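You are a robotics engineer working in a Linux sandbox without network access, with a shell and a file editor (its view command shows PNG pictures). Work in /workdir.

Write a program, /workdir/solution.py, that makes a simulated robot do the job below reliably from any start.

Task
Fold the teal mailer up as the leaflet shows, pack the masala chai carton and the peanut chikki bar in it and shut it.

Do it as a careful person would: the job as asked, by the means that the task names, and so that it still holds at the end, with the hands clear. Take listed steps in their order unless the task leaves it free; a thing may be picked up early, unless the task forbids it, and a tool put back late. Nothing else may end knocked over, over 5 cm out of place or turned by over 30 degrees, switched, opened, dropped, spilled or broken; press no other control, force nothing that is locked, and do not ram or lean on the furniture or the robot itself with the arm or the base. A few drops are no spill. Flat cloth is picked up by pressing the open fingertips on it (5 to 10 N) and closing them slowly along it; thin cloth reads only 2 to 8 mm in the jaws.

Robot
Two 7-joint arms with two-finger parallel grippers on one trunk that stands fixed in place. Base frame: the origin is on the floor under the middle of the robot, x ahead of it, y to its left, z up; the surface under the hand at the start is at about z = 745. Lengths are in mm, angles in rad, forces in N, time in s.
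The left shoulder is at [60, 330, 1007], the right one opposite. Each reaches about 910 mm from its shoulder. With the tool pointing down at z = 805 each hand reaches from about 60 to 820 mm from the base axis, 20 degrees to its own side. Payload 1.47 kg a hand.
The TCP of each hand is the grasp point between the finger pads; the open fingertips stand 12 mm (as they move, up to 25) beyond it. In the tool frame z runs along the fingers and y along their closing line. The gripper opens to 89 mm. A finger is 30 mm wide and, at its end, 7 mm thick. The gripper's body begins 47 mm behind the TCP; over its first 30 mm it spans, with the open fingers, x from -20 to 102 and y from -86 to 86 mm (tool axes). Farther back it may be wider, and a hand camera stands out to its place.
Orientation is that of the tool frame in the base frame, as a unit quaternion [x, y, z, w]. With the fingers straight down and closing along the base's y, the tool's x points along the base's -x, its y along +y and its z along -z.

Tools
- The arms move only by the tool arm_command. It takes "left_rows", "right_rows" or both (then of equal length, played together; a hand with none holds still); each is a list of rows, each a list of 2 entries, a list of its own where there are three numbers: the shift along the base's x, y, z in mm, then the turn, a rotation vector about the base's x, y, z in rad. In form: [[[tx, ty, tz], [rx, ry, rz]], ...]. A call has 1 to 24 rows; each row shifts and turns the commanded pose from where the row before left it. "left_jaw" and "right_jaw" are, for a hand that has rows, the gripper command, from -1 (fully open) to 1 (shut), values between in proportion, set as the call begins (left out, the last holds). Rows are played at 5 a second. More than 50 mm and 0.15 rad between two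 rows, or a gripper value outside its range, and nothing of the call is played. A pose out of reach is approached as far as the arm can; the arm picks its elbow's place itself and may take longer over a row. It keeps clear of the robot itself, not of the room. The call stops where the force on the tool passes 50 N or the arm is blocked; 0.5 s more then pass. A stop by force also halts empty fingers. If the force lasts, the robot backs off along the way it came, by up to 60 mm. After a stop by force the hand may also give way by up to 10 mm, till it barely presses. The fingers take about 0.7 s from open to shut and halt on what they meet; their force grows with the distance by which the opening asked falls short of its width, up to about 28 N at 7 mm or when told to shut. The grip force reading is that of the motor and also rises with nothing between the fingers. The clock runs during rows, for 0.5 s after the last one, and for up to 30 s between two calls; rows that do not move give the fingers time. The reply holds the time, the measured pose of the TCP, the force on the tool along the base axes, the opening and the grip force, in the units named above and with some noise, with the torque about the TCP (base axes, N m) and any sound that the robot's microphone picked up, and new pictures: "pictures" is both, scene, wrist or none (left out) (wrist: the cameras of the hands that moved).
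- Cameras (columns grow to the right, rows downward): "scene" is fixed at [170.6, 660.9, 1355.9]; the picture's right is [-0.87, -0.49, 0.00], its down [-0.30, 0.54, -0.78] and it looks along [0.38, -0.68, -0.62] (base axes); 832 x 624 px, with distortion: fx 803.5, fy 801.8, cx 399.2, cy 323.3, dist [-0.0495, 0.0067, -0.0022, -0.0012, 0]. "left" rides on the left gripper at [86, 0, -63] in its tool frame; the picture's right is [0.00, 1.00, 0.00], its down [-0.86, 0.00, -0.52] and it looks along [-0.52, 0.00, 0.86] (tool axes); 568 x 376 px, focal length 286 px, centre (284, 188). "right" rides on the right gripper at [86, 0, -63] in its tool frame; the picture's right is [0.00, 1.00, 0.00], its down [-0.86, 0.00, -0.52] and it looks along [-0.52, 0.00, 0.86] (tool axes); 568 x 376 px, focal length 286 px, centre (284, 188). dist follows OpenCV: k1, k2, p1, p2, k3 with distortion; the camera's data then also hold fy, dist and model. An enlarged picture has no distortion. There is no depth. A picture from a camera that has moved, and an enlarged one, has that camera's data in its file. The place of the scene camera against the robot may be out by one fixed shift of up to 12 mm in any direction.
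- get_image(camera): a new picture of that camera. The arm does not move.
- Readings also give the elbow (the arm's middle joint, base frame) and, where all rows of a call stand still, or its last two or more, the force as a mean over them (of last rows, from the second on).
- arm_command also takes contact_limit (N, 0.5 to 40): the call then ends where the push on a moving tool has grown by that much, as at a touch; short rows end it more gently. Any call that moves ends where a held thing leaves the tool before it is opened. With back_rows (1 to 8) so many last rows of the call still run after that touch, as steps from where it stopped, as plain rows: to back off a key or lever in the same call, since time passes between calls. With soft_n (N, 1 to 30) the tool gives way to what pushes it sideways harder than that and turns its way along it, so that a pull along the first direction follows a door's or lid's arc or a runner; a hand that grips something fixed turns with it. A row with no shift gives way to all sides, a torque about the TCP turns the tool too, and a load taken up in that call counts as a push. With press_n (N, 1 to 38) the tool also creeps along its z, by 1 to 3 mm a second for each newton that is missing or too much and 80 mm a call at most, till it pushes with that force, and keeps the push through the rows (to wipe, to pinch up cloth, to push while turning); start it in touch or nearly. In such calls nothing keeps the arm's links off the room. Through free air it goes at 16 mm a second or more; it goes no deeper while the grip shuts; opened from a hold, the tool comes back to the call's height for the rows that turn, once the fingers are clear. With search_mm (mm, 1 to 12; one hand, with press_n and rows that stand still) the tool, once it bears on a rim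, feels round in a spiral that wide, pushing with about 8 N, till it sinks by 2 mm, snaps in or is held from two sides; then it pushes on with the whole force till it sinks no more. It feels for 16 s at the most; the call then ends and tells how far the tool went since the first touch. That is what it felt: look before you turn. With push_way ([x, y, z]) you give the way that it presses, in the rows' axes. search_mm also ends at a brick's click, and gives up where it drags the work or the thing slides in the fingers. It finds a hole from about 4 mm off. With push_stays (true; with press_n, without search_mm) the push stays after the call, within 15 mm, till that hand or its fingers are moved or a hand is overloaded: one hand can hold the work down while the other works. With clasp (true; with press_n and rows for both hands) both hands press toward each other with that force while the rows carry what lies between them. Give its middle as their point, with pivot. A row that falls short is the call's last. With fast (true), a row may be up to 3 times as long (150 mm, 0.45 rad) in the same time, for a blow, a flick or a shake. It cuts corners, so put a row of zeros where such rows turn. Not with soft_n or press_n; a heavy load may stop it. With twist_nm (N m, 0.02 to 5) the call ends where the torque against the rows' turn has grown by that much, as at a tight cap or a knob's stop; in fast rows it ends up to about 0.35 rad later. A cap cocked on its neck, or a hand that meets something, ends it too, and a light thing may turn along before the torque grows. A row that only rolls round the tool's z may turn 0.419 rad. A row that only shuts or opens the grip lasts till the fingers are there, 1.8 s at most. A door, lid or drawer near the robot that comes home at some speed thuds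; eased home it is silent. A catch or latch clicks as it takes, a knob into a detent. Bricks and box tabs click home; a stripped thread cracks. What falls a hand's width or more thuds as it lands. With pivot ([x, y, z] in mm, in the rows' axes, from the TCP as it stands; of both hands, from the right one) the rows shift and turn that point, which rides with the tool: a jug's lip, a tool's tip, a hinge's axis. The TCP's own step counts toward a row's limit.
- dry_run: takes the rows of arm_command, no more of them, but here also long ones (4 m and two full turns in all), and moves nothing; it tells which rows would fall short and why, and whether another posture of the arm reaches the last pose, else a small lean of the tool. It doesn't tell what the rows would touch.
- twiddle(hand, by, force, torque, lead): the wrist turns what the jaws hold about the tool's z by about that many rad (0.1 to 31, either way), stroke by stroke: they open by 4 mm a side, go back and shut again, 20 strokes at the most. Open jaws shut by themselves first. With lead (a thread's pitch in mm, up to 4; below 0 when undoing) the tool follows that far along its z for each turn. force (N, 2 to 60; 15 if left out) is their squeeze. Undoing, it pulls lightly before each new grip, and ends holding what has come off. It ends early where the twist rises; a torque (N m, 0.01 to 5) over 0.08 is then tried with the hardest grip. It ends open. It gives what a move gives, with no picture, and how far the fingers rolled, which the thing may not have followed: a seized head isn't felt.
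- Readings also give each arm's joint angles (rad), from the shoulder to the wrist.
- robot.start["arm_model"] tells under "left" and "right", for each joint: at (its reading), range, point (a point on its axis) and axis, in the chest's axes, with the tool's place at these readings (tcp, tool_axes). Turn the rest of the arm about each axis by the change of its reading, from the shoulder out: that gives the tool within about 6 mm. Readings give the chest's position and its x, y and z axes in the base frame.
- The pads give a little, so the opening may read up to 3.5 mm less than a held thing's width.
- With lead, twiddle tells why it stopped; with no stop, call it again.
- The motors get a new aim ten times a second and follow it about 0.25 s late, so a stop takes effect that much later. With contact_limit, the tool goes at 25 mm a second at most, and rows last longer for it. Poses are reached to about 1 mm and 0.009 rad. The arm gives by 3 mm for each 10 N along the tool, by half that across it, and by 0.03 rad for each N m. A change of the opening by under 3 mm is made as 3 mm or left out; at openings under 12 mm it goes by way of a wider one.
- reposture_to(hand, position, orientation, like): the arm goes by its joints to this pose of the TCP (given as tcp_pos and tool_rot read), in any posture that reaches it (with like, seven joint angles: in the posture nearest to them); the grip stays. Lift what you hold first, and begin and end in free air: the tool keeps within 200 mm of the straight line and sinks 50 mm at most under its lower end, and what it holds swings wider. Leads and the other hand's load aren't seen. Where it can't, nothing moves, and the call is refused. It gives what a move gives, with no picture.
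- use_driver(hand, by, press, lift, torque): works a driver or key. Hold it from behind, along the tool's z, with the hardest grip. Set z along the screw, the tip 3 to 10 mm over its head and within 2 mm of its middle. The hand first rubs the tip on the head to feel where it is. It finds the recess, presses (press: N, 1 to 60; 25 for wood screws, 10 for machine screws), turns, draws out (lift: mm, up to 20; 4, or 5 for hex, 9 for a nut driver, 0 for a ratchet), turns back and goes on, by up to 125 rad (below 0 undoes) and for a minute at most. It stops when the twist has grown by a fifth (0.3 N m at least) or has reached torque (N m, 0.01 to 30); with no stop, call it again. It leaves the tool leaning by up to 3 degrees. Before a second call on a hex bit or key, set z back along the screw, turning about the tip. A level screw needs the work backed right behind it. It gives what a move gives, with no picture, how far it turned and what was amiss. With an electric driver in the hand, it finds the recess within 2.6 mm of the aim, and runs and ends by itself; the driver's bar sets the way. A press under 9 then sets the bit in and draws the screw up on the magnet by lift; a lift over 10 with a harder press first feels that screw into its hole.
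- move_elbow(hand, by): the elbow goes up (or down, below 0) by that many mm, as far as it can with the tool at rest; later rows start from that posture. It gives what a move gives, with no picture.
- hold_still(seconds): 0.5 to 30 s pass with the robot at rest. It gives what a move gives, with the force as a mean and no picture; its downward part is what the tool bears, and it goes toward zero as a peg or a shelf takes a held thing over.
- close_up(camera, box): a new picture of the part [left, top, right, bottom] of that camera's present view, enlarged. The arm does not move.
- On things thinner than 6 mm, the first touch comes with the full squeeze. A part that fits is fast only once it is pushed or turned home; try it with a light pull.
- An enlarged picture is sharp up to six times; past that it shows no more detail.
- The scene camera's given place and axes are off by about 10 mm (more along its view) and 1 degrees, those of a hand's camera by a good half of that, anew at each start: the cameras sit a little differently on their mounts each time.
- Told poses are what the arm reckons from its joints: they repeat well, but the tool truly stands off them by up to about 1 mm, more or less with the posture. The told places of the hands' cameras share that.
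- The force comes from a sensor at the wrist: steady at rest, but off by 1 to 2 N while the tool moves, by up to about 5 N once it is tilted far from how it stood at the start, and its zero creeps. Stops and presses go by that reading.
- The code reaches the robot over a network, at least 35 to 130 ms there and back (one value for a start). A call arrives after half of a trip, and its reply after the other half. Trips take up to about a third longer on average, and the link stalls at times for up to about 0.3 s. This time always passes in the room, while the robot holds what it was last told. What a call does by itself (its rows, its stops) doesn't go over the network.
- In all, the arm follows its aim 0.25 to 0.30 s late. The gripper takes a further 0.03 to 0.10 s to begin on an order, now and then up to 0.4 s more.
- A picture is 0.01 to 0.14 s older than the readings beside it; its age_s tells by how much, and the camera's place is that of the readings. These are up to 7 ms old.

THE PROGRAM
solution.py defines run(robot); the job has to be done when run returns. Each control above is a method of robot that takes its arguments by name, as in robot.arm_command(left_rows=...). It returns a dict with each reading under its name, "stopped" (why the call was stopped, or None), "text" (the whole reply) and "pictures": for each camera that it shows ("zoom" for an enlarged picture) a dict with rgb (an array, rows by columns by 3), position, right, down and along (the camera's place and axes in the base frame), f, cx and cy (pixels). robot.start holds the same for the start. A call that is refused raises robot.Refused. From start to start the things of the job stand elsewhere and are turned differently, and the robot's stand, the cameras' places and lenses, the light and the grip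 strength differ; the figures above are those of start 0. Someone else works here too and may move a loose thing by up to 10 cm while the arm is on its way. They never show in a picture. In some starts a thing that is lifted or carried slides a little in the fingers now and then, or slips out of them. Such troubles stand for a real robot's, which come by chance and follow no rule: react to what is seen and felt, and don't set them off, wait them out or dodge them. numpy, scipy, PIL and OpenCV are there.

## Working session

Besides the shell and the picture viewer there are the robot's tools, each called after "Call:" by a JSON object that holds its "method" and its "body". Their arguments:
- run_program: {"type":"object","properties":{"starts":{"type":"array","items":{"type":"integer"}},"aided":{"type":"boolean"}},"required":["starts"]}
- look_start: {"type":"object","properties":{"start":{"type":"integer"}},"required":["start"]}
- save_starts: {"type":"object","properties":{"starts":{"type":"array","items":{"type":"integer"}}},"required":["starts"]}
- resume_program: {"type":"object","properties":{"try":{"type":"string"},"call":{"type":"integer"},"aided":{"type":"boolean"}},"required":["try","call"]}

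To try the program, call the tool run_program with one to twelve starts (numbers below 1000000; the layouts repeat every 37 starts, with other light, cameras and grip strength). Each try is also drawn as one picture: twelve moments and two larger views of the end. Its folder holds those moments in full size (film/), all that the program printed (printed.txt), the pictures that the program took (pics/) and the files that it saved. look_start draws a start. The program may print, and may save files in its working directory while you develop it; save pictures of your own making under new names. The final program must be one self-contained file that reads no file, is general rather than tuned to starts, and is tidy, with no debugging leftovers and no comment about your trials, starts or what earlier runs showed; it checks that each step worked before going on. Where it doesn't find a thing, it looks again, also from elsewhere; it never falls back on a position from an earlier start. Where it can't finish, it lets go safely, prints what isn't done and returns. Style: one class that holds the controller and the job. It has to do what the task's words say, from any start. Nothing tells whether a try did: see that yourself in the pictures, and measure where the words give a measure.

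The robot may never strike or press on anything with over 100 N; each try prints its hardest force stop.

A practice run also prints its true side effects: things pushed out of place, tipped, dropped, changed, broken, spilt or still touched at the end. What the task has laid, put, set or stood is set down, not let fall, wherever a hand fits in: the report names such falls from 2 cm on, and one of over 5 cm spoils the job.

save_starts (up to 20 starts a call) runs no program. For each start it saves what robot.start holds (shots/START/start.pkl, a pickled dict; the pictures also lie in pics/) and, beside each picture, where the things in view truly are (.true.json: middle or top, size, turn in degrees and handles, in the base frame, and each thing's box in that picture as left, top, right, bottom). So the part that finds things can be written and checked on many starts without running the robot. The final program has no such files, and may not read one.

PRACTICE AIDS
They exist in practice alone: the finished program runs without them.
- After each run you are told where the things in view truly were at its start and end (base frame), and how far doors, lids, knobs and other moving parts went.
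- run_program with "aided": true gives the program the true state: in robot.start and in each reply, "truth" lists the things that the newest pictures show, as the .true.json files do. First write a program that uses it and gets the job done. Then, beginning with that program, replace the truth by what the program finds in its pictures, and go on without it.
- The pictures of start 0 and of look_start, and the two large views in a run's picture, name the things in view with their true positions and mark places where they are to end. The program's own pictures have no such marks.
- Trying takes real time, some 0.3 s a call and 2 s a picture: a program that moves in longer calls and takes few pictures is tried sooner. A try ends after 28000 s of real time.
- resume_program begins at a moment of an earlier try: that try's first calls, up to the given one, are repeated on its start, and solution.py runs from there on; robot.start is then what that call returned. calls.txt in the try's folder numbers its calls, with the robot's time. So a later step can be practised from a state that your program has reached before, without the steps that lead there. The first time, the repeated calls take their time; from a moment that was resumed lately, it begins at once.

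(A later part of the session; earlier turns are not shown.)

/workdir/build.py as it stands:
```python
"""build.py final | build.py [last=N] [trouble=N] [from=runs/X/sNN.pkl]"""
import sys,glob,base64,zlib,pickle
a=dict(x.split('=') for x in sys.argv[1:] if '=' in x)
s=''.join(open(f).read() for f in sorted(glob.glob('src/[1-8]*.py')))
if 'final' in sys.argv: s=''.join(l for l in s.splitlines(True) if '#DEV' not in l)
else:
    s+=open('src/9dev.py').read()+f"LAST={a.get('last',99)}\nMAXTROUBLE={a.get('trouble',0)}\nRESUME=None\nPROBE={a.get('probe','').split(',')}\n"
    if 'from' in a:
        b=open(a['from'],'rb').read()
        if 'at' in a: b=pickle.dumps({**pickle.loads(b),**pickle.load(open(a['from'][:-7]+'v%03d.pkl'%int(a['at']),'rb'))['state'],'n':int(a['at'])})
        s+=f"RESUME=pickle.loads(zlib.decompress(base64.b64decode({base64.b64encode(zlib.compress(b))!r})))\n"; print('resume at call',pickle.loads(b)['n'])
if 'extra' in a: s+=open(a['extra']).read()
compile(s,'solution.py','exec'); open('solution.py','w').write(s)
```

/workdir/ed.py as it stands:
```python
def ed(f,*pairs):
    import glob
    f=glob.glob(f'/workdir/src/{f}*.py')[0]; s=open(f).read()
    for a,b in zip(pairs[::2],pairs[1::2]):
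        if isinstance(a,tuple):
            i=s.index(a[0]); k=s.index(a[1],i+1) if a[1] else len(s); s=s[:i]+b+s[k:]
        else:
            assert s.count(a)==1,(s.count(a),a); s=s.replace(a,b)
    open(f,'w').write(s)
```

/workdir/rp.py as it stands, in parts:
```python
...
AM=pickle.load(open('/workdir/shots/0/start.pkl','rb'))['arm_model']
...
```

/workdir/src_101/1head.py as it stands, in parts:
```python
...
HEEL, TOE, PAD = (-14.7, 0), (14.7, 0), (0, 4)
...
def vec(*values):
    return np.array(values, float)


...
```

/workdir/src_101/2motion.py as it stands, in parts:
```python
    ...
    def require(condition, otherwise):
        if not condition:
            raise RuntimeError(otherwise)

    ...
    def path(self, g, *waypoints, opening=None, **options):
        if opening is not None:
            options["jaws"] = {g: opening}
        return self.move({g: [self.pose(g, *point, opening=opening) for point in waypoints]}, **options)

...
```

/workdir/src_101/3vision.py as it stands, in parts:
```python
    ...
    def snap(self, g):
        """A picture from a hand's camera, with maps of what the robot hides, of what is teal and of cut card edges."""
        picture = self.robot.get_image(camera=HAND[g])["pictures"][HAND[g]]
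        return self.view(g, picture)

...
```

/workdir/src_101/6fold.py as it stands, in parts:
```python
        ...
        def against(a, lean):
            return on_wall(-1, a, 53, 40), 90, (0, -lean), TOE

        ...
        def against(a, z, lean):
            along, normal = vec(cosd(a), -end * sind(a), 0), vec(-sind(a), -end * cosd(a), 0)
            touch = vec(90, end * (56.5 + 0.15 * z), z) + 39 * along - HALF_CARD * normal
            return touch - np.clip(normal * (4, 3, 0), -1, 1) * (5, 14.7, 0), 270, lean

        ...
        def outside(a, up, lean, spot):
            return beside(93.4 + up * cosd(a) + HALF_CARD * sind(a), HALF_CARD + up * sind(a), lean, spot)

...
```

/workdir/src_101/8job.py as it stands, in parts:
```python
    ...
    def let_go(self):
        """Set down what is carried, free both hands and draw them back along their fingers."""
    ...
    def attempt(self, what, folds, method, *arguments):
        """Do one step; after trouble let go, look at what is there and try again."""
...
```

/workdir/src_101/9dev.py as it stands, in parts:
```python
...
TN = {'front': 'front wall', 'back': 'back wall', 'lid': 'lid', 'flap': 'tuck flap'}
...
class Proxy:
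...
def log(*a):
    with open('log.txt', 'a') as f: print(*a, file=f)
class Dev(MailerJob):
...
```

View /workdir/v/a.png

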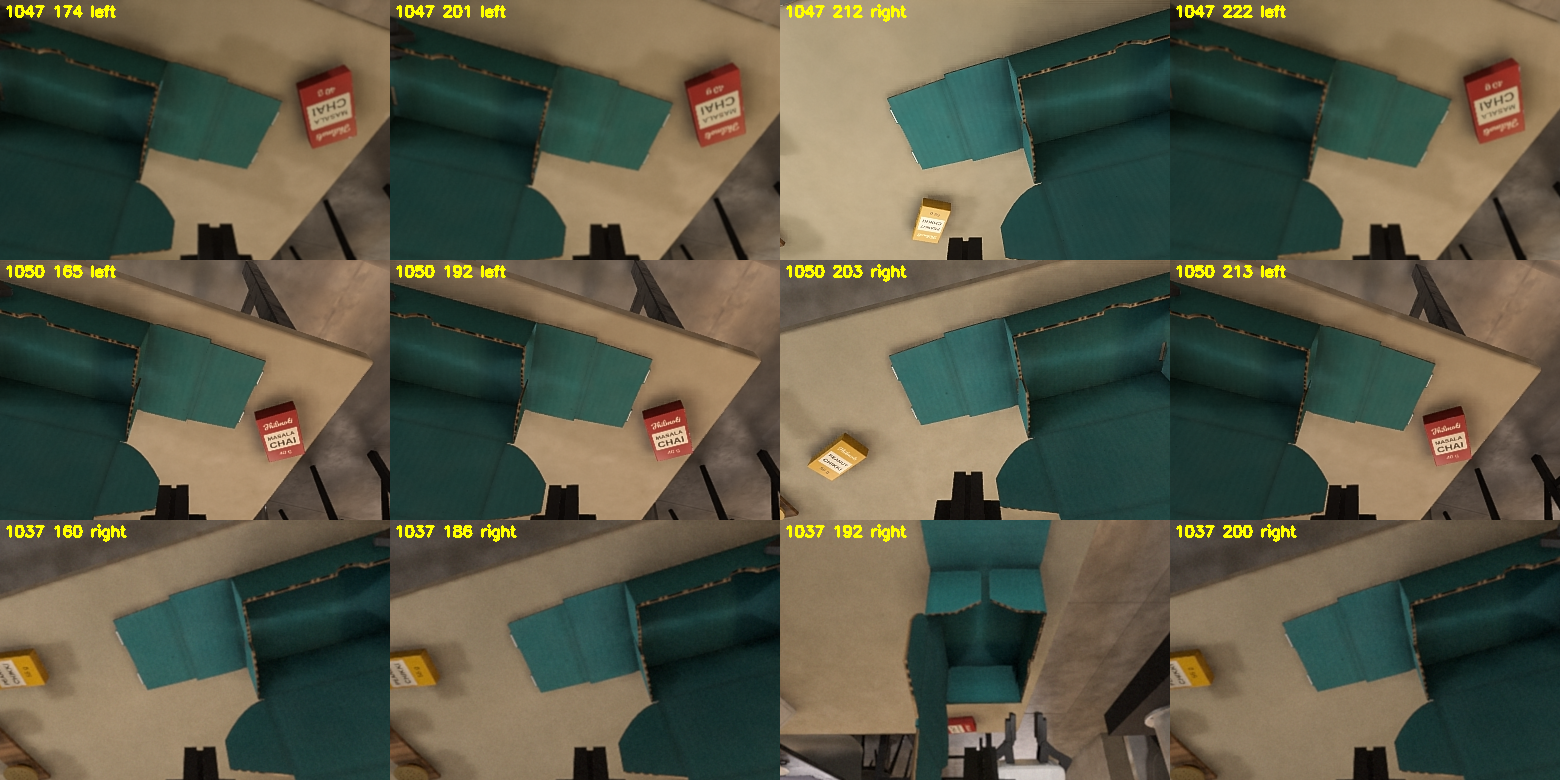

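```bash
cd /workdir && cat > x_peek.py <<'E'
def run(robot):
    r = robot.start
    log([l[:200] for l in r['text'].split('\n') if not l.startswith(('clock', 'left_', 'right_', 'chest')) and 'joints allow' not in l], *[(r[h + '_tcp_pos'], r[h + '_opening'], r[h + '_wrist_force']) for h in ('right', 'left')])
    T = {}
    for c in ('scene', 'left', 'right'): T.update({t['name']: t for t in robot.get_image(camera=c)['truth']})
    m = T.get('teal mailer'); log(m and (m['centre'], m['yaw'], m['tilt']), [(k[12:], t['centre'], t['now']) for k, t in T.items() if 'inner' in k or 'outer' in k])
E
python3 build.py extra=x_peek.py
```

```text
(no output)
```

Call:
{"method": "resume_program", "body": {"try": "101_start1047", "call": 176, "aided": true}}

```text
start 1047: the program ran to its end; ended at 344 s after 3 calls; force stops 1, the hardest at 50 N; side effects: gift box front is still touched; picture: runs/102_start1047/film.png
truly, at the start (base frame, mm): teal mailer middle [475.0, -18.0, 746.0], turned -109.0 degrees; masala chai carton middle [479.0, 277.0, 755.0], turned -63.0 degrees; teal mailer inside top [479.0, -19.0, 748.0], turned -109.0 degrees; peanut chikki bar middle [570.0, -272.0, 753.0], turned -136.0 degrees; teal mailer right inner wall middle [412.0, -201.0, 746.0], turned to 0.0 degrees (shut 90.0, open 0.0); teal mailer right wall top middle [423.0, -169.0, 746.0], turned to 0.0 degrees (shut 90.0, open 0.0); teal mailer right outer wall middle [434.0, -136.0, 746.0], turned to -0.0 degrees (shut 90.0, open 0.0); teal mailer left front ear middle [430.0, 119.0, 746.0], turned to -0.0 degrees (shut 90.0, open 0.0); teal mailer right back ear middle [519.0, -154.0, 746.0], turned to 0.0 degrees (shut 90.0, open 0.0); teal mailer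 right front ear middle [355.0, -98.0, 746.0], turned to -0.0 degrees (shut 90.0, open 0.0); teal mailer left wall top middle [527.0, 134.0, 746.0], turned to 0.0 degrees (shut 90.0, open 0.0); teal mailer left inner wall middle [538.0, 166.0, 746.0], turned to 0.0 degrees (shut 90.0, open 0.0); teal mailer left outer wall middle [515.0, 101.0, 746.0], turned to -0.0 degrees (shut 90.0, open 0.0); teal mailer front wall middle [392.0, 11.0, 746.0], turned to 0.0 degrees (shut 90.0, open 0.0); teal mailer right lid wing middle [606.0, -174.0, 746.0], turned to 0.0 degrees (shut 90.0, open 0.0); teal mailer back wall middle [558.0, -46.0, 746.0], turned to -0.0 degrees (shut 90.0, open 0.0)
truly, at the end (base frame, mm): teal mailer middle [476.0, -6.0, 751.0], turned -103.0 degrees; masala chai carton middle [479.0, 277.0, 755.0], turned -63.0 degrees; teal mailer inside top [480.0, -7.0, 752.0], turned -103.0 degrees; peanut chikki bar middle [570.0, -272.0, 753.0], turned -136.0 degrees; teal mailer right front ear middle [425.0, -87.0, 784.0], turned to 91.2 degrees (shut 90.0, open 0.0); teal mailer front wall middle [421.0, 6.0, 786.0], turned to 86.1 degrees (shut 90.0, open 0.0); teal mailer left inner wall middle [519.0, 183.0, 752.0], turned to 0.2 degrees (shut 90.0, open 0.0); teal mailer right back ear middle [492.0, -100.0, 780.0], turned to 95.0 degrees (shut 90.0, open 0.0); teal mailer right outer wall middle [448.0, -128.0, 751.0], turned to 0.6 degrees (shut 90.0, open 0.0); teal mailer left wall top middle [511.0, 150.0, 752.0], turned to -0.1 degrees (shut 90.0, open 0.0); teal mailer back wall middle [536.0, -20.0, 778.0], turned to 85.1 degrees (shut 90.0, open 0.0); teal mailer left outer wall middle [504.0, 116.0, 752.0], turned to 0.1 degrees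 (shut 90.0, open 0.0); teal mailer right lid wing middle [524.0, -126.0, 864.0], turned to -0.0 degrees (shut 90.0, open 0.0); teal mailer lid middle [547.0, -23.0, 864.0], turned to 1.0 degrees (shut 90.0, open 0.0); teal mailer left front ear middle [465.0, 86.0, 786.0], turned to 93.6 degrees (shut 90.0, open 0.0); teal mailer right inner wall middle [433.0, -196.0, 751.0], turned to -0.0 degrees (shut 90.0, open 0.0)
truly, parts that move: teal mailer right inner wall turns from 90 (shut) to 0 (open) degrees: 0 at the start, 0 to 0 on the way, -0 at the end; teal mailer right wall top turns from 90 (shut) to 0 (open) degrees: 0 at the start, 0 to 0.3 on the way, 0.3 at the end; teal mailer right outer wall turns from 90 (shut) to 0 (open) degrees: -0 at the start, -0 to 1.4 on the way, 0.6 at the end; teal mailer left front ear turns from 90 (shut) to 0 (open) degrees: -0 at the start, -28.3 to 163.8 on the way, 93.6 at the end; teal mailer right back ear turns from 90 (shut) to 0 (open) degrees: 0 at the start, -39.8 to 166.6 on the way, 95 at the end; teal mailer right front ear turns from 90 (shut) to 0 (open) degrees: -0 at the start, -28.3 to 163.9 on the way, 91.2 at the end; teal mailer left wall top turns from 90 (shut) to 0 (open) degrees: 0 at the start, -0.3 to 0.1 on the way, -0.1 at the end; teal mailer left inner wall turns from 90 (shut) to 0 (open) degrees: 0 at the start, 0 to 0.5 on the way, 0.2 at the end
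```

Call:
{"method": "resume_program", "body": {"try": "101_start1050", "call": 167, "aided": true}}

```text
start 1050: the program ran to its end; ended at 323 s after 3 calls; force stops 0; side effects: gift box front is still touched; picture: runs/103_start1050/film.png
truly, at the start (base frame, mm): teal mailer middle [626.0, -206.0, 746.0], turned -16.0 degrees; masala chai carton middle [604.0, 148.0, 755.0], turned 115.0 degrees; teal mailer inside top [627.0, -202.0, 748.0], turned -16.0 degrees; peanut chikki bar middle [512.0, -489.0, 753.0], turned 11.0 degrees; teal mailer left front ear middle [491.0, -257.0, 746.0], turned to -0.0 degrees (shut 90.0, open 0.0); teal mailer left inner wall middle [439.0, -152.0, 746.0], turned to -0.0 degrees (shut 90.0, open 0.0); teal mailer left wall top middle [472.0, -162.0, 746.0], turned to -0.0 degrees (shut 90.0, open 0.0); teal mailer left outer wall middle [506.0, -171.0, 746.0], turned to -0.0 degrees (shut 90.0, open 0.0); teal mailer front wall middle [601.0, -290.0, 746.0], turned to 0.0 degrees (shut 90.0, open 0.0); teal mailer left back ear middle [539.0, -91.0, 746.0], turned to 0.0 degrees (shut 90.0, open 0.0); teal mailer left lid wing middle [573.0, -9.0, 746.0], turned to 0.0 degrees (shut 90.0, open 0.0); teal mailer right front ear middle [712.0, -321.0, 746.0], turned to -0.0 degrees (shut 90.0, open 0.0); teal mailer back wall middle [650.0, -121.0, 746.0], turned to -0.0 degrees (shut 90.0, open 0.0); steel gathiya die middle [455.0, -641.0, 767.0], turned -13.0 degrees; die rest middle [500.0, -651.0, 755.0], turned -103.0 degrees
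truly, at the end (base frame, mm): teal mailer middle [508.0, -131.0, 754.0], turned -102.0 degrees; masala chai carton middle [604.0, 148.0, 755.0], turned 115.0 degrees; teal mailer inside top [513.0, -132.0, 755.0], turned -102.0 degrees; peanut chikki bar middle [512.0, -489.0, 753.0], turned 11.0 degrees; teal mailer right front ear middle [460.0, -211.0, 791.0], turned to 92.8 degrees (shut 90.0, open 0.0); teal mailer front wall middle [454.0, -119.0, 792.0], turned to 82.6 degrees (shut 90.0, open 0.0); teal mailer left inner wall middle [549.0, 59.0, 754.0], turned to 0.1 degrees (shut 90.0, open 0.0); teal mailer right back ear middle [528.0, -223.0, 781.0], turned to 97.4 degrees (shut 90.0, open 0.0); teal mailer right outer wall middle [483.0, -253.0, 754.0], turned to 0.7 degrees (shut 90.0, open 0.0); teal mailer left wall top middle [541.0, 26.0, 754.0], turned to -0.3 degrees (shut 90.0, open 0.0); teal mailer right wall top middle [476.0, -287.0, 755.0], turned to 1.1 degrees (shut 90.0, open 0.0); teal mailer back wall middle [570.0, -144.0, 778.0], turned to 84.7 degrees (shut 90.0, open 0.0); teal mailer left outer wall middle [534.0, -8.0, 754.0], turned to 0.2 degrees (shut 90.0, open 0.0); teal mailer left front ear middle [496.0, -38.0, 791.0], turned to 93.2 degrees (shut 90.0, open 0.0); teal mailer right lid wing middle [567.0, -251.0, 862.0], turned to -0.5 degrees (shut 90.0, open 0.0); teal mailer lid middle [588.0, -147.0, 862.0], turned to 0.6 degrees (shut 90.0, open 0.0)
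truly, parts that move: teal mailer left front ear turns from 90 (shut) to 0 (open) degrees: -0 at the start, -27.9 to 163.2 on the way, 93.2 at the end; teal mailer left inner wall turns from 90 (shut) to 0 (open) degrees: -0 at the start, -0 to 0.3 on the way, 0.1 at the end; teal mailer left wall top turns from 90 (shut) to 0 (open) degrees: -0 at the start, -0.3 to 0.1 on the way, -0.3 at the end; teal mailer left outer wall turns from 90 (shut) to 0 (open) degrees: -0 at the start, -0.2 to 4.2 on the way, 0.2 at the end; teal mailer front wall turns from 90 (shut) to 0 (open) degrees: 0 at the start, 0 to 147.1 on the way, 82.6 at the end; teal mailer left back ear turns from 90 (shut) to 0 (open) degrees: 0 at the start, -43.8 to 157.9 on the way, 90.2 at the end; teal mailer left lid wing turns from 90 (shut) to 0 (open) degrees: 0 at the start, 0 to 1.1 on the way, 1.1 at the end; teal mailer right front ear turns from 90 (shut) to 0 (open) degrees: -0 at the start, -27.9 to 162.6 on the way, 92.8 at the end
```

```bash
cd /workdir && cp good_101.py solution.py; cat runs/10[23]_*/log.txt; python3 - <<'E'
import cv2,glob,numpy as np
rows=[]
for d in sorted(glob.glob('runs/10[23]_*')):
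    P=sorted(glob.glob(d+'/pics/*.png'))[-3:]; rows.append(np.hstack([cv2.resize(cv2.imread(p),(500,350)) for p in P]))
cv2.imwrite('v/a.png',np.vstack(rows))
E
```

```text
['stops so far: 1, the hardest at 50 N'] ([406.8, -52.6, 812.7], 2.9, [-0.5, 0.5, 0.6]) ([527.5, 248.6, 789.7], 0.0, [0.5, 0.1, 0.3])
([476.0, -6.0, 751.0], -103.0, 4) [('left inner wall', [519.0, 183.0, 752.0], 0.2), ('right outer wall', [448.0, -128.0, 751.0], 0.6), ('left outer wall', [504.0, 116.0, 752.0], 0.1), ('right inner wall', [433.0, -196.0, 751.0], -0.0)]
[] ([442.2, -174.1, 813.5], 2.8, [0.2, -0.6, -0.3]) ([559.7, 130.6, 789.9], 0.0, [0.3, 0.5, 0.2])
([508.0, -131.0, 754.0], -102.0, 7) [('left inner wall', [549.0, 59.0, 754.0], 0.1), ('right outer wall', [483.0, -253.0, 754.0], 0.7), ('left outer wall', [534.0, -8.0, 754.0], 0.2)]
```

View /workdir/v/a.png

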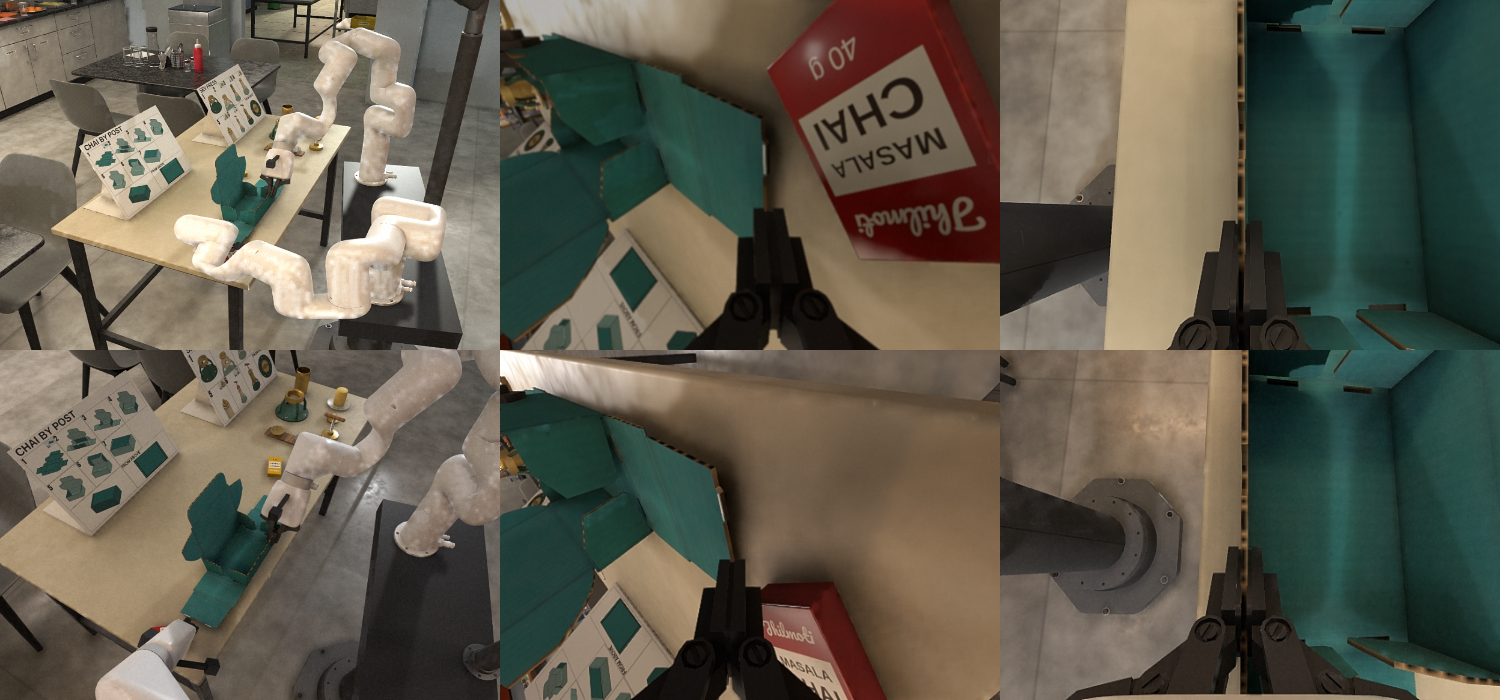

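```bash
cd /workdir && python3 - <<'E'
from ed import ed
ed('6','''        for angle, lean, dwell in [(136, 12, 0), (143, 11, 0), (150, 10, 0), (150, 10, 17)]:
            self.path(g, against(angle, lean), step=2, dwell=dwell)
''','''        self.path(g, against(136, 12), against(150, 10), step=2, dwell=20)
''',
'''                      outside(75, 112, 28, PAD), step=20)
''','''                      outside(75, 112, 28, PAD), step=20)
            self.require(self.is_raised(self.snap(g), ("outer", g), 75), "the finger did not get under the side wall")
''')
ed('3','''    def scan_fold(self, views, name):''','''    def is_raised(self, view, name, angle):
        """Whether the view fits that angle of a fold better than the angle at which it was last seen."""
        before, overlap = self.folds[name], self.overlap([view])
        self.folds[name] = angle
        gain = self.overlap([view]) - overlap
        self.folds[name] = before
        log(' gain', gain)  #DEV
        return gain > 0

    def scan_fold(self, views, name):''')
E
python3 - <<'E'
from rp import *
import base64,zlib
open('x_side.py','w').write(f'''AM=pickle.loads(zlib.decompress(base64.b64decode({base64.b64encode(zlib.compress(pickle.dumps(AM)))!r})))
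def run(robot):
    p = Proxy(robot, 178); p.start['arm_model'] = p.start['arm_model'] or AM
    for c in ('scene', 'left', 'right'): p.get_image(camera=c)
    m = p.T['teal mailer']; j = Dev(p); g = -1
    j.place = vec(*m['centre'][:2], m['yaw']); j.opening = {{1: 0, -1: 0}}; j.holds = {{1: 'pinch'}}
    for k in TN:
        if 'teal mailer ' + TN[k] in p.T and abs(p.T['teal mailer ' + TN[k]]['now']) > 5: j.folds[k] = p.T['teal mailer ' + TN[k]]['now']
        elif 'ear' in TN[k]: j.folds[k] = 92
    j.is_raised(j.snap(g), ('outer', g), 75)
    j.let_go()
    j.attempt('side', [('outer', g)], j.fold_side, g)
''')
E
python3 build.py extra=x_side.py trouble=3
```

```text
(no output)
```

Call:
{"method": "resume_program", "body": {"try": "101_start1047", "call": 178, "aided": true}}

```text
start 1047: the program ran to its end; ended at 413 s after 42 calls; force stops 0; side effects: gift box front is still touched; picture: runs/104_start1047/film.png
truly, at the start (base frame, mm): teal mailer middle [475.0, -18.0, 746.0], turned -109.0 degrees; masala chai carton middle [479.0, 277.0, 755.0], turned -63.0 degrees; teal mailer inside top [479.0, -19.0, 748.0], turned -109.0 degrees; peanut chikki bar middle [570.0, -272.0, 753.0], turned -136.0 degrees; teal mailer right inner wall middle [412.0, -201.0, 746.0], turned to 0.0 degrees (shut 90.0, open 0.0); teal mailer right wall top middle [423.0, -169.0, 746.0], turned to 0.0 degrees (shut 90.0, open 0.0); teal mailer right outer wall middle [434.0, -136.0, 746.0], turned to -0.0 degrees (shut 90.0, open 0.0); teal mailer left front ear middle [430.0, 119.0, 746.0], turned to -0.0 degrees (shut 90.0, open 0.0); teal mailer right back ear middle [519.0, -154.0, 746.0], turned to 0.0 degrees (shut 90.0, open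 0.0); teal mailer right front ear middle [355.0, -98.0, 746.0], turned to -0.0 degrees (shut 90.0, open 0.0); teal mailer left wall top middle [527.0, 134.0, 746.0], turned to 0.0 degrees (shut 90.0, open 0.0); teal mailer left inner wall middle [538.0, 166.0, 746.0], turned to 0.0 degrees (shut 90.0, open 0.0); teal mailer left outer wall middle [515.0, 101.0, 746.0], turned to -0.0 degrees (shut 90.0, open 0.0); teal mailer front wall middle [392.0, 11.0, 746.0], turned to 0.0 degrees (shut 90.0, open 0.0); teal mailer right lid wing middle [606.0, -174.0, 746.0], turned to 0.0 degrees (shut 90.0, open 0.0); teal mailer back wall middle [558.0, -46.0, 746.0], turned to -0.0 degrees (shut 90.0, open 0.0)
truly, at the end (base frame, mm): teal mailer middle [478.0, 8.0, 747.0], turned -102.0 degrees; masala chai carton middle [479.0, 277.0, 755.0], turned -63.0 degrees; teal mailer inside top [482.0, 7.0, 748.0], turned -102.0 degrees; peanut chikki bar middle [570.0, -272.0, 753.0], turned -136.0 degrees; teal mailer right front ear middle [429.0, -74.0, 777.0], turned to 90.4 degrees (shut 90.0, open 0.0); teal mailer front wall middle [423.0, 19.0, 778.0], turned to 90.2 degrees (shut 90.0, open 0.0); teal mailer right back ear middle [492.0, -85.0, 778.0], turned to 95.0 degrees (shut 90.0, open 0.0); teal mailer right outer wall middle [453.0, -115.0, 747.0], turned to 0.7 degrees (shut 90.0, open 0.0); teal mailer back wall middle [535.0, -4.0, 778.0], turned to 88.2 degrees (shut 90.0, open 0.0); teal mailer right lid wing middle [516.0, -107.0, 865.0], turned to -0.0 degrees (shut 90.0, open 0.0); teal mailer lid middle [537.0, -4.0, 865.0], turned to 0.6 degrees (shut 90.0, open 0.0); teal mailer right inner wall middle [439.0, -182.0, 750.0], turned to 1.3 degrees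 (shut 90.0, open 0.0); teal mailer left front ear middle [466.0, 102.0, 777.0], turned to 89.5 degrees (shut 90.0, open 0.0); teal mailer left inner wall middle [496.0, 92.0, 779.0], turned to 95.0 degrees (shut 90.0, open 0.0); teal mailer left wall top middle [497.0, 96.0, 810.0], turned to 84.3 degrees (shut 90.0, open 0.0); teal mailer left outer wall middle [497.0, 99.0, 778.0], turned to 89.6 degrees (shut 90.0, open 0.0)
truly, parts that move: teal mailer right inner wall turns from 90 (shut) to 0 (open) degrees: 0 at the start, 0 to 1.7 on the way, 1.3 at the end; teal mailer right wall top turns from 90 (shut) to 0 (open) degrees: 0 at the start, 0 to 2 on the way, 1.2 at the end; teal mailer right outer wall turns from 90 (shut) to 0 (open) degrees: -0 at the start, -0 to 4.9 on the way, 0.7 at the end; teal mailer left front ear turns from 90 (shut) to 0 (open) degrees: -0 at the start, -0 to 93.6 on the way, 89.5 at the end; teal mailer right back ear turns from 90 (shut) to 0 (open) degrees: 0 at the start, 0 to 95 on the way, 95 at the end; teal mailer right front ear turns from 90 (shut) to 0 (open) degrees: -0 at the start, -0 to 91.2 on the way, 90.4 at the end; teal mailer left wall top turns from 90 (shut) to 0 (open) degrees: 0 at the start, -0.1 to 97.8 on the way, 84.3 at the end; teal mailer left inner wall turns from 90 (shut) to 0 (open) degrees: 0 at the start, 0 to 108.9 on the way, 95 at the end
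```

```bash
cd /workdir && cp good_101.py solution.py; cat runs/104_*/log.txt | cut -c1-200; ls runs/104_*/*.pkl; cat rp.py
```

```text
 gain -32992.0
STEP 0 side call 185 t 354.3
 look 191 r ok 0.77 [0.3 0.4 0.2] [ 477.7    0.3 -101.4] err [-2.1  1.9 -0.6  0. ] F=90/87 B=84/nan lO=0/1
 look 194 l ok 0.81 [0.4 0.8 0.3] [ 478.     7.4 -101.5] err [ 5.3  1.1 -0.5  0. ] F=90/90 B=88/84 lO=-1/0
 gain 33408.0
   ! 203 ['stopped in row 4 (left hand): the held thing left the tool; the commanded pose is now the measured one']
   ! 205 ['stopped in row 4 (left hand): the held thing left the tool; the commanded pose is now the measured one']
   ! 212 ['heard: click, click']
 look 220 l ok 0.78 [0.4 0.5 0.4] [ 478.4   12.8 -101.5] err [ 4.8  0.5 -0.5  0. ] F=91/90 B=91/88 lO=94/nan lT=93/84 lI=86/95
runs/104_start1047/s00.pkl
runs/104_start1047/v182.pkl
runs/104_start1047/v191.pkl
runs/104_start1047/v194.pkl
runs/104_start1047/v199.pkl
runs/104_start1047/v220.pkl
"""replay helpers"""
import glob,pickle,types,sys,time
import numpy as np, cv2
np.set_printoptions(precision=1,suppress=True,linewidth=200)
exec(''.join(open(f).read() for f in sorted(glob.glob('/workdir/src/[1-8]*.py'))))
AM=pickle.load(open('/workdir/shots/0/start.pkl','rb'))['arm_model']
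def load(f,j=None,state=True):
    d=pickle.load(open(f,'rb')); r=dict(d['reading']); r.setdefault('arm_model',AM)
    if j is None: j=MailerJob(types.SimpleNamespace(start=r))
    j.reading=r
    if state: j.__dict__.update({k:v for k,v in d['state'].items() if k not in('T',)})
    j.T=d['T']; j.now=d['now']
    return j,j.view(d['g'],d['picture'])
def draw(j,v,k=1.5):
    im=cv2.resize(np.uint8(v['rgb']*(0.5+0.5*v['clear'][...,None])),None,fx=k,fy=k)
    for c in j.folded(CORNERS):
        p=(j.project(v,c[len(c)//2:])+.5)*k-.5
        cv2.polylines(im,[np.int32(p*8)],True,(255,0,255),1,cv2.LINE_AA,3)
    return im
def save(ims,n=2):
    ims=list(ims)
    while len(ims)%n: ims.append(ims[0]*0)
    cv2.imwrite('/workdir/v/a.png',np.vstack([np.hstack(ims[i:i+n]) for i in range(0,len(ims),n)])[...,::-1])
def survey(d):
    j=None;V=[]
    for f in sorted(glob.glob(d+'/v*.pkl'))[:10]:
        j,v=load(f,j,False); V.append(v)
    j.search(V[:8],range(0,360,4)); j.fit(V[:8],True); j.fit(V,True)
    for n in GOODS: j.goods[n]=j.find_thing(V,n)
    j.map_table(V); return j,V
def roommap(j,V):
    im=np.zeros(TABLE_GRID.shape+(3,),np.float32)
    for v in V[:8]:
        m=j.from_above(v,v['clear'],TABLE_GRID)>.99; im[m]=j.from_above(v,v['rgb'],TABLE_GRID)[m]
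    im[j.room<0]=im[j.room<0]*.6+[0,0,100]; im[abs(j.inside_edge(TABLE_GRID))<1.3]=(255,0,0); return im[::-1,::-1]
```

```bash
cd /workdir && python3 build.py final && awk 'length>120' solution.py; grep -n "DEV\|log(\|open(\|truth\|pickle" solution.py; grep -n -A8 "def is_raised" solution.py; ls runs | sed 's/.*start//' | sort -nu | awk '$1>1040' | tr '\n' ' '; wc -l solution.py
```

```text
549:    def is_raised(self, view, name, angle):
550-        """Whether the view fits that angle of a fold better than the angle at which it was last seen."""
551-        before, overlap = self.folds[name], self.overlap([view])
552-        self.folds[name] = angle
553-        gain = self.overlap([view]) - overlap
554-        self.folds[name] = before
555-        return gain > 0
556-
557-    def scan_fold(self, views, name):
1041 1042 1043 1044 1045 1046 1047 1048 1049 1050 1051 1052 1053 1054 1055 1056 1057 1058 1062 1065 1068 1083 1472 solution.py
```

Call:
{"method": "run_program", "body": {"starts": [1059,1060,1061,1063,1064,1066,1067,1069,1070,1071,1072,1073]}}

```text
start 1059: the program ran to its end; ended at 648 s after 329 calls; force stops 0; side effects: none; picture: runs/105_start1059/film.png
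truly, at the start (base frame, mm): teal mailer middle [534.0, 1.0, 746.0], turned -83.0 degrees; masala chai carton middle [489.0, 298.0, 755.0], turned 132.0 degrees; teal mailer inside top [538.0, 2.0, 748.0], turned -83.0 degrees; peanut chikki bar middle [522.0, -315.0, 753.0], turned 162.0 degrees; teal mailer right front ear middle [461.0, -123.0, 746.0], turned to -0.0 degrees (shut 90.0, open 0.0); teal mailer left front ear middle [435.0, 105.0, 746.0], turned to -0.0 degrees (shut 90.0, open 0.0); teal mailer left inner wall middle [512.0, 194.0, 746.0], turned to 0.0 degrees (shut 90.0, open 0.0); teal mailer left wall top middle [516.0, 160.0, 746.0], turned to 0.0 degrees (shut 90.0, open 0.0); teal mailer left outer wall middle [520.0, 125.0, 746.0], turned to -0.0 degrees (shut 90.0, open 0.0); teal mailer right outer wall middle [548.0, -123.0, 746.0], turned to -0.0 degrees (shut 90.0, open 0.0); teal mailer right wall top middle [552.0, -158.0, 746.0], turned to 0.0 degrees (shut 90.0, open 0.0); teal mailer right inner wall middle [556.0, -192.0, 746.0], turned to 0.0 degrees (shut 90.0, open 0.0); teal mailer front wall middle [447.0, -9.0, 746.0], turned to 0.0 degrees (shut 90.0, open 0.0); teal mailer left back ear middle [607.0, 125.0, 746.0], turned to 0.0 degrees (shut 90.0, open 0.0); teal mailer right back ear middle [633.0, -103.0, 746.0], turned to 0.0 degrees (shut 90.0, open 0.0); teal mailer back wall middle [622.0, 11.0, 746.0], turned to -0.0 degrees (shut 90.0, open 0.0)
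truly, at the end (base frame, mm): teal mailer middle [485.0, -4.0, 746.0], turned -94.0 degrees; teal mailer left wall top middle [491.0, 86.0, 810.0], turned to 86.0 degrees (shut 90.0, open 0.0); teal mailer right wall top middle [479.0, -94.0, 810.0], turned to 85.0 degrees (shut 90.0, open 0.0); teal mailer left outer wall middle [491.0, 89.0, 778.0], turned to 89.6 degrees (shut 90.0, open 0.0); teal mailer right outer wall middle [479.0, -98.0, 778.0], turned to 89.6 degrees (shut 90.0, open 0.0); teal mailer left lid wing middle [492.0, 74.0, 784.0], turned to 97.6 degrees (shut 90.0, open 0.0); teal mailer right lid wing middle [481.0, -82.0, 784.0], turned to 98.9 degrees (shut 90.0, open 0.0); teal mailer left inner wall middle [491.0, 82.0, 779.0], turned to 93.3 degrees (shut 90.0, open 0.0); teal mailer right inner wall middle [479.0, -90.0, 779.0], turned to 94.3 degrees (shut 90.0, open 0.0); teal mailer lid middle [486.0, -4.0, 807.0], turned to 91.4 degrees (shut 90.0, open 0.0); teal mailer back wall middle [541.0, -8.0, 778.0], turned to 90.9 degrees (shut 90.0, open 0.0); teal mailer tuck flap middle [431.0, -1.0, 777.0], turned to 88.1 degrees (shut 90.0, open 0.0); teal mailer front wall middle [428.0, 0.0, 778.0], turned to 89.4 degrees (shut 90.0, open 0.0); steel gathiya die middle [540.0, -490.0, 767.0], turned 0.0 degrees; die rest middle [586.0, -491.0, 755.0], turned -90.0 degrees; brass sev die middle [632.0, -491.0, 767.0], turned 0.0 degrees
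truly, parts that move: teal mailer right front ear turns from 90 (shut) to 0 (open) degrees: -0 at the start, -24.1 to 161.8 on the way, 89.5 at the end; teal mailer left front ear turns from 90 (shut) to 0 (open) degrees: -0 at the start, -24.1 to 161.3 on the way, 89.6 at the end; teal mailer left inner wall turns from 90 (shut) to 0 (open) degrees: 0 at the start, 0 to 109.1 on the way, 93.3 at the end; teal mailer left wall top turns from 90 (shut) to 0 (open) degrees: 0 at the start, -0.2 to 99.1 on the way, 86 at the end; teal mailer left outer wall turns from 90 (shut) to 0 (open) degrees: -0 at the start, -0.6 to 90.4 on the way, 89.6 at the end; teal mailer right outer wall turns from 90 (shut) to 0 (open) degrees: -0 at the start, -0 to 90.4 on the way, 89.6 at the end; teal mailer right wall top turns from 90 (shut) to 0 (open) degrees: 0 at the start, -0.4 to 99.2 on the way, 85 at the end; teal mailer right inner wall turns from 90 (shut) to 0 (open) degrees: 0 at the start, 0 to 109.1 on the way, 94.3 at the end
The mailer is folded, packed and shut.

start 1060: the program ran to its end; ended at 611 s after 315 calls; force stops 0; side effects: none; picture: runs/105_start1060/film.png
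truly, at the start (base frame, mm): teal mailer middle [439.0, 132.0, 746.0], turned -61.0 degrees; masala chai carton middle [487.0, 424.0, 755.0], turned 78.0 degrees; teal mailer inside top [443.0, 134.0, 748.0], turned -61.0 degrees; peanut chikki bar middle [690.0, -132.0, 753.0], turned -96.0 degrees; teal mailer left lid wing middle [541.0, 309.0, 746.0], turned to 0.0 degrees (shut 90.0, open 0.0); teal mailer left back ear middle [460.0, 275.0, 746.0], turned to 0.0 degrees (shut 90.0, open 0.0); teal mailer right front ear middle [419.0, -10.0, 746.0], turned to -0.0 degrees (shut 90.0, open 0.0); teal mailer right wall top middle [516.0, -8.0, 746.0], turned to 0.0 degrees (shut 90.0, open 0.0); teal mailer right inner wall middle [533.0, -38.0, 746.0], turned to 0.0 degrees (shut 90.0, open 0.0); teal mailer right outer wall middle [500.0, 23.0, 746.0], turned to -0.0 degrees (shut 90.0, open 0.0); teal mailer left wall top middle [362.0, 272.0, 746.0], turned to 0.0 degrees (shut 90.0, open 0.0); teal mailer left outer wall middle [379.0, 242.0, 746.0], turned to -0.0 degrees (shut 90.0, open 0.0); teal mailer lid middle [592.0, 217.0, 746.0], turned to -0.0 degrees (shut 90.0, open 0.0); teal mailer left inner wall middle [345.0, 302.0, 746.0], turned to 0.0 degrees (shut 90.0, open 0.0); teal mailer back wall middle [516.0, 175.0, 746.0], turned to -0.0 degrees (shut 90.0, open 0.0); teal mailer tuck flap middle [664.0, 257.0, 746.0], turned to -0.0 degrees (shut 90.0, open 0.0)
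truly, at the end (base frame, mm): teal mailer middle [465.0, 27.0, 746.0], turned -85.0 degrees; teal mailer left wall top middle [456.0, 117.0, 810.0], turned to 86.6 degrees (shut 90.0, open 0.0); teal mailer right wall top middle [474.0, -63.0, 810.0], turned to 84.6 degrees (shut 90.0, open 0.0); teal mailer left lid wing middle [459.0, 108.0, 784.0], turned to 92.7 degrees (shut 90.0, open 0.0); teal mailer left outer wall middle [456.0, 120.0, 778.0], turned to 89.6 degrees (shut 90.0, open 0.0); teal mailer right outer wall middle [474.0, -66.0, 778.0], turned to 89.6 degrees (shut 90.0, open 0.0); teal mailer right lid wing middle [474.0, -51.0, 784.0], turned to 97.1 degrees (shut 90.0, open 0.0); teal mailer left inner wall middle [457.0, 113.0, 779.0], turned to 92.8 degrees (shut 90.0, open 0.0); teal mailer right inner wall middle [473.0, -59.0, 779.0], turned to 94.7 degrees (shut 90.0, open 0.0); teal mailer lid middle [466.0, 27.0, 807.0], turned to 91.5 degrees (shut 90.0, open 0.0); teal mailer back wall middle [521.0, 33.0, 778.0], turned to 90.9 degrees (shut 90.0, open 0.0); teal mailer tuck flap middle [411.0, 22.0, 777.0], turned to 88.1 degrees (shut 90.0, open 0.0); teal mailer front wall middle [408.0, 22.0, 778.0], turned to 89.5 degrees (shut 90.0, open 0.0); brass sev die middle [596.0, -391.0, 767.0], turned 5.0 degrees; die rest middle [550.0, -395.0, 755.0], turned -85.0 degrees; leaflet middle [869.0, 143.0, 878.0], turned -86.0 degrees
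truly, parts that move: teal mailer left lid wing turns from 90 (shut) to 0 (open) degrees: 0 at the start, 0 to 160.3 on the way, 92.7 at the end; teal mailer left back ear turns from 90 (shut) to 0 (open) degrees: 0 at the start, -42.5 to 166.1 on the way, 89.5 at the end; teal mailer right front ear turns from 90 (shut) to 0 (open) degrees: -0 at the start, -27.9 to 162.4 on the way, 89.6 at the end; teal mailer right wall top turns from 90 (shut) to 0 (open) degrees: 0 at the start, -0.3 to 99.1 on the way, 84.6 at the end; teal mailer right inner wall turns from 90 (shut) to 0 (open) degrees: 0 at the start, 0 to 108.7 on the way, 94.7 at the end; teal mailer right outer wall turns from 90 (shut) to 0 (open) degrees: -0 at the start, -1.3 to 90.4 on the way, 89.6 at the end; teal mailer left wall top turns from 90 (shut) to 0 (open) degrees: 0 at the start, 0 to 99 on the way, 86.6 at the end; teal mailer left outer wall turns from 90 (shut) to 0 (open) degrees: -0 at the start, -0 to 90.4 on the way, 89.6 at the end
The mailer is folded, packed and shut.

start 1061: the program ran to its end; ended at 659 s after 348 calls; force stops 0; side effects: none; picture: runs/105_start1061/film.png
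truly, at the start (base frame, mm): teal mailer middle [441.0, 142.0, 746.0], turned -80.0 degrees; masala chai carton middle [409.0, 447.0, 755.0], turned 103.0 degrees; teal mailer inside top [445.0, 143.0, 748.0], turned -80.0 degrees; peanut chikki bar middle [586.0, -125.0, 753.0], turned 63.0 degrees; teal mailer left inner wall middle [406.0, 333.0, 746.0], turned to 0.0 degrees (shut 90.0, open 0.0); teal mailer left wall top middle [412.0, 299.0, 746.0], turned to 0.0 degrees (shut 90.0, open 0.0); teal mailer right wall top middle [469.0, -15.0, 746.0], turned to 0.0 degrees (shut 90.0, open 0.0); teal mailer right outer wall middle [463.0, 19.0, 746.0], turned to -0.0 degrees (shut 90.0, open 0.0); teal mailer right inner wall middle [475.0, -49.0, 746.0], turned to 0.0 degrees (shut 90.0, open 0.0); teal mailer left outer wall middle [419.0, 265.0, 746.0], turned to -0.0 degrees (shut 90.0, open 0.0); teal mailer right front ear middle [376.0, 14.0, 746.0], turned to -0.0 degrees (shut 90.0, open 0.0); teal mailer left front ear middle [335.0, 240.0, 746.0], turned to -0.0 degrees (shut 90.0, open 0.0); teal mailer right back ear middle [546.0, 44.0, 746.0], turned to 0.0 degrees (shut 90.0, open 0.0); teal mailer left back ear middle [506.0, 271.0, 746.0], turned to 0.0 degrees (shut 90.0, open 0.0); teal mailer front wall middle [354.0, 127.0, 746.0], turned to -0.0 degrees (shut 90.0, open 0.0); teal mailer back wall middle [528.0, 158.0, 746.0], turned to -0.0 degrees (shut 90.0, open 0.0)
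truly, at the end (base frame, mm): teal mailer middle [445.0, 55.0, 746.0], turned -77.0 degrees; teal mailer left wall top middle [425.0, 143.0, 810.0], turned to 83.9 degrees (shut 90.0, open 0.0); teal mailer right wall top middle [466.0, -33.0, 810.0], turned to 85.0 degrees (shut 90.0, open 0.0); teal mailer left outer wall middle [424.0, 146.0, 778.0], turned to 89.6 degrees (shut 90.0, open 0.0); teal mailer left lid wing middle [428.0, 133.0, 784.0], turned to 95.2 degrees (shut 90.0, open 0.0); teal mailer left inner wall middle [425.0, 139.0, 779.0], turned to 95.4 degrees (shut 90.0, open 0.0); teal mailer right outer wall middle [467.0, -36.0, 778.0], turned to 89.6 degrees (shut 90.0, open 0.0); teal mailer right lid wing middle [464.0, -22.0, 784.0], turned to 97.2 degrees (shut 90.0, open 0.0); teal mailer right inner wall middle [465.0, -29.0, 779.0], turned to 94.3 degrees (shut 90.0, open 0.0); teal mailer lid middle [446.0, 55.0, 807.0], turned to 91.5 degrees (shut 90.0, open 0.0); teal mailer back wall middle [500.0, 68.0, 778.0], turned to 90.9 degrees (shut 90.0, open 0.0); steel gathiya die middle [586.0, -291.0, 767.0], turned 13.0 degrees; teal mailer tuck flap middle [393.0, 42.0, 777.0], turned to 88.1 degrees (shut 90.0, open 0.0); teal mailer front wall middle [390.0, 42.0, 778.0], turned to 89.4 degrees (shut 90.0, open 0.0); die rest middle [631.0, -281.0, 755.0], turned -77.0 degrees; brass sev die middle [676.0, -271.0, 767.0], turned 13.0 degrees
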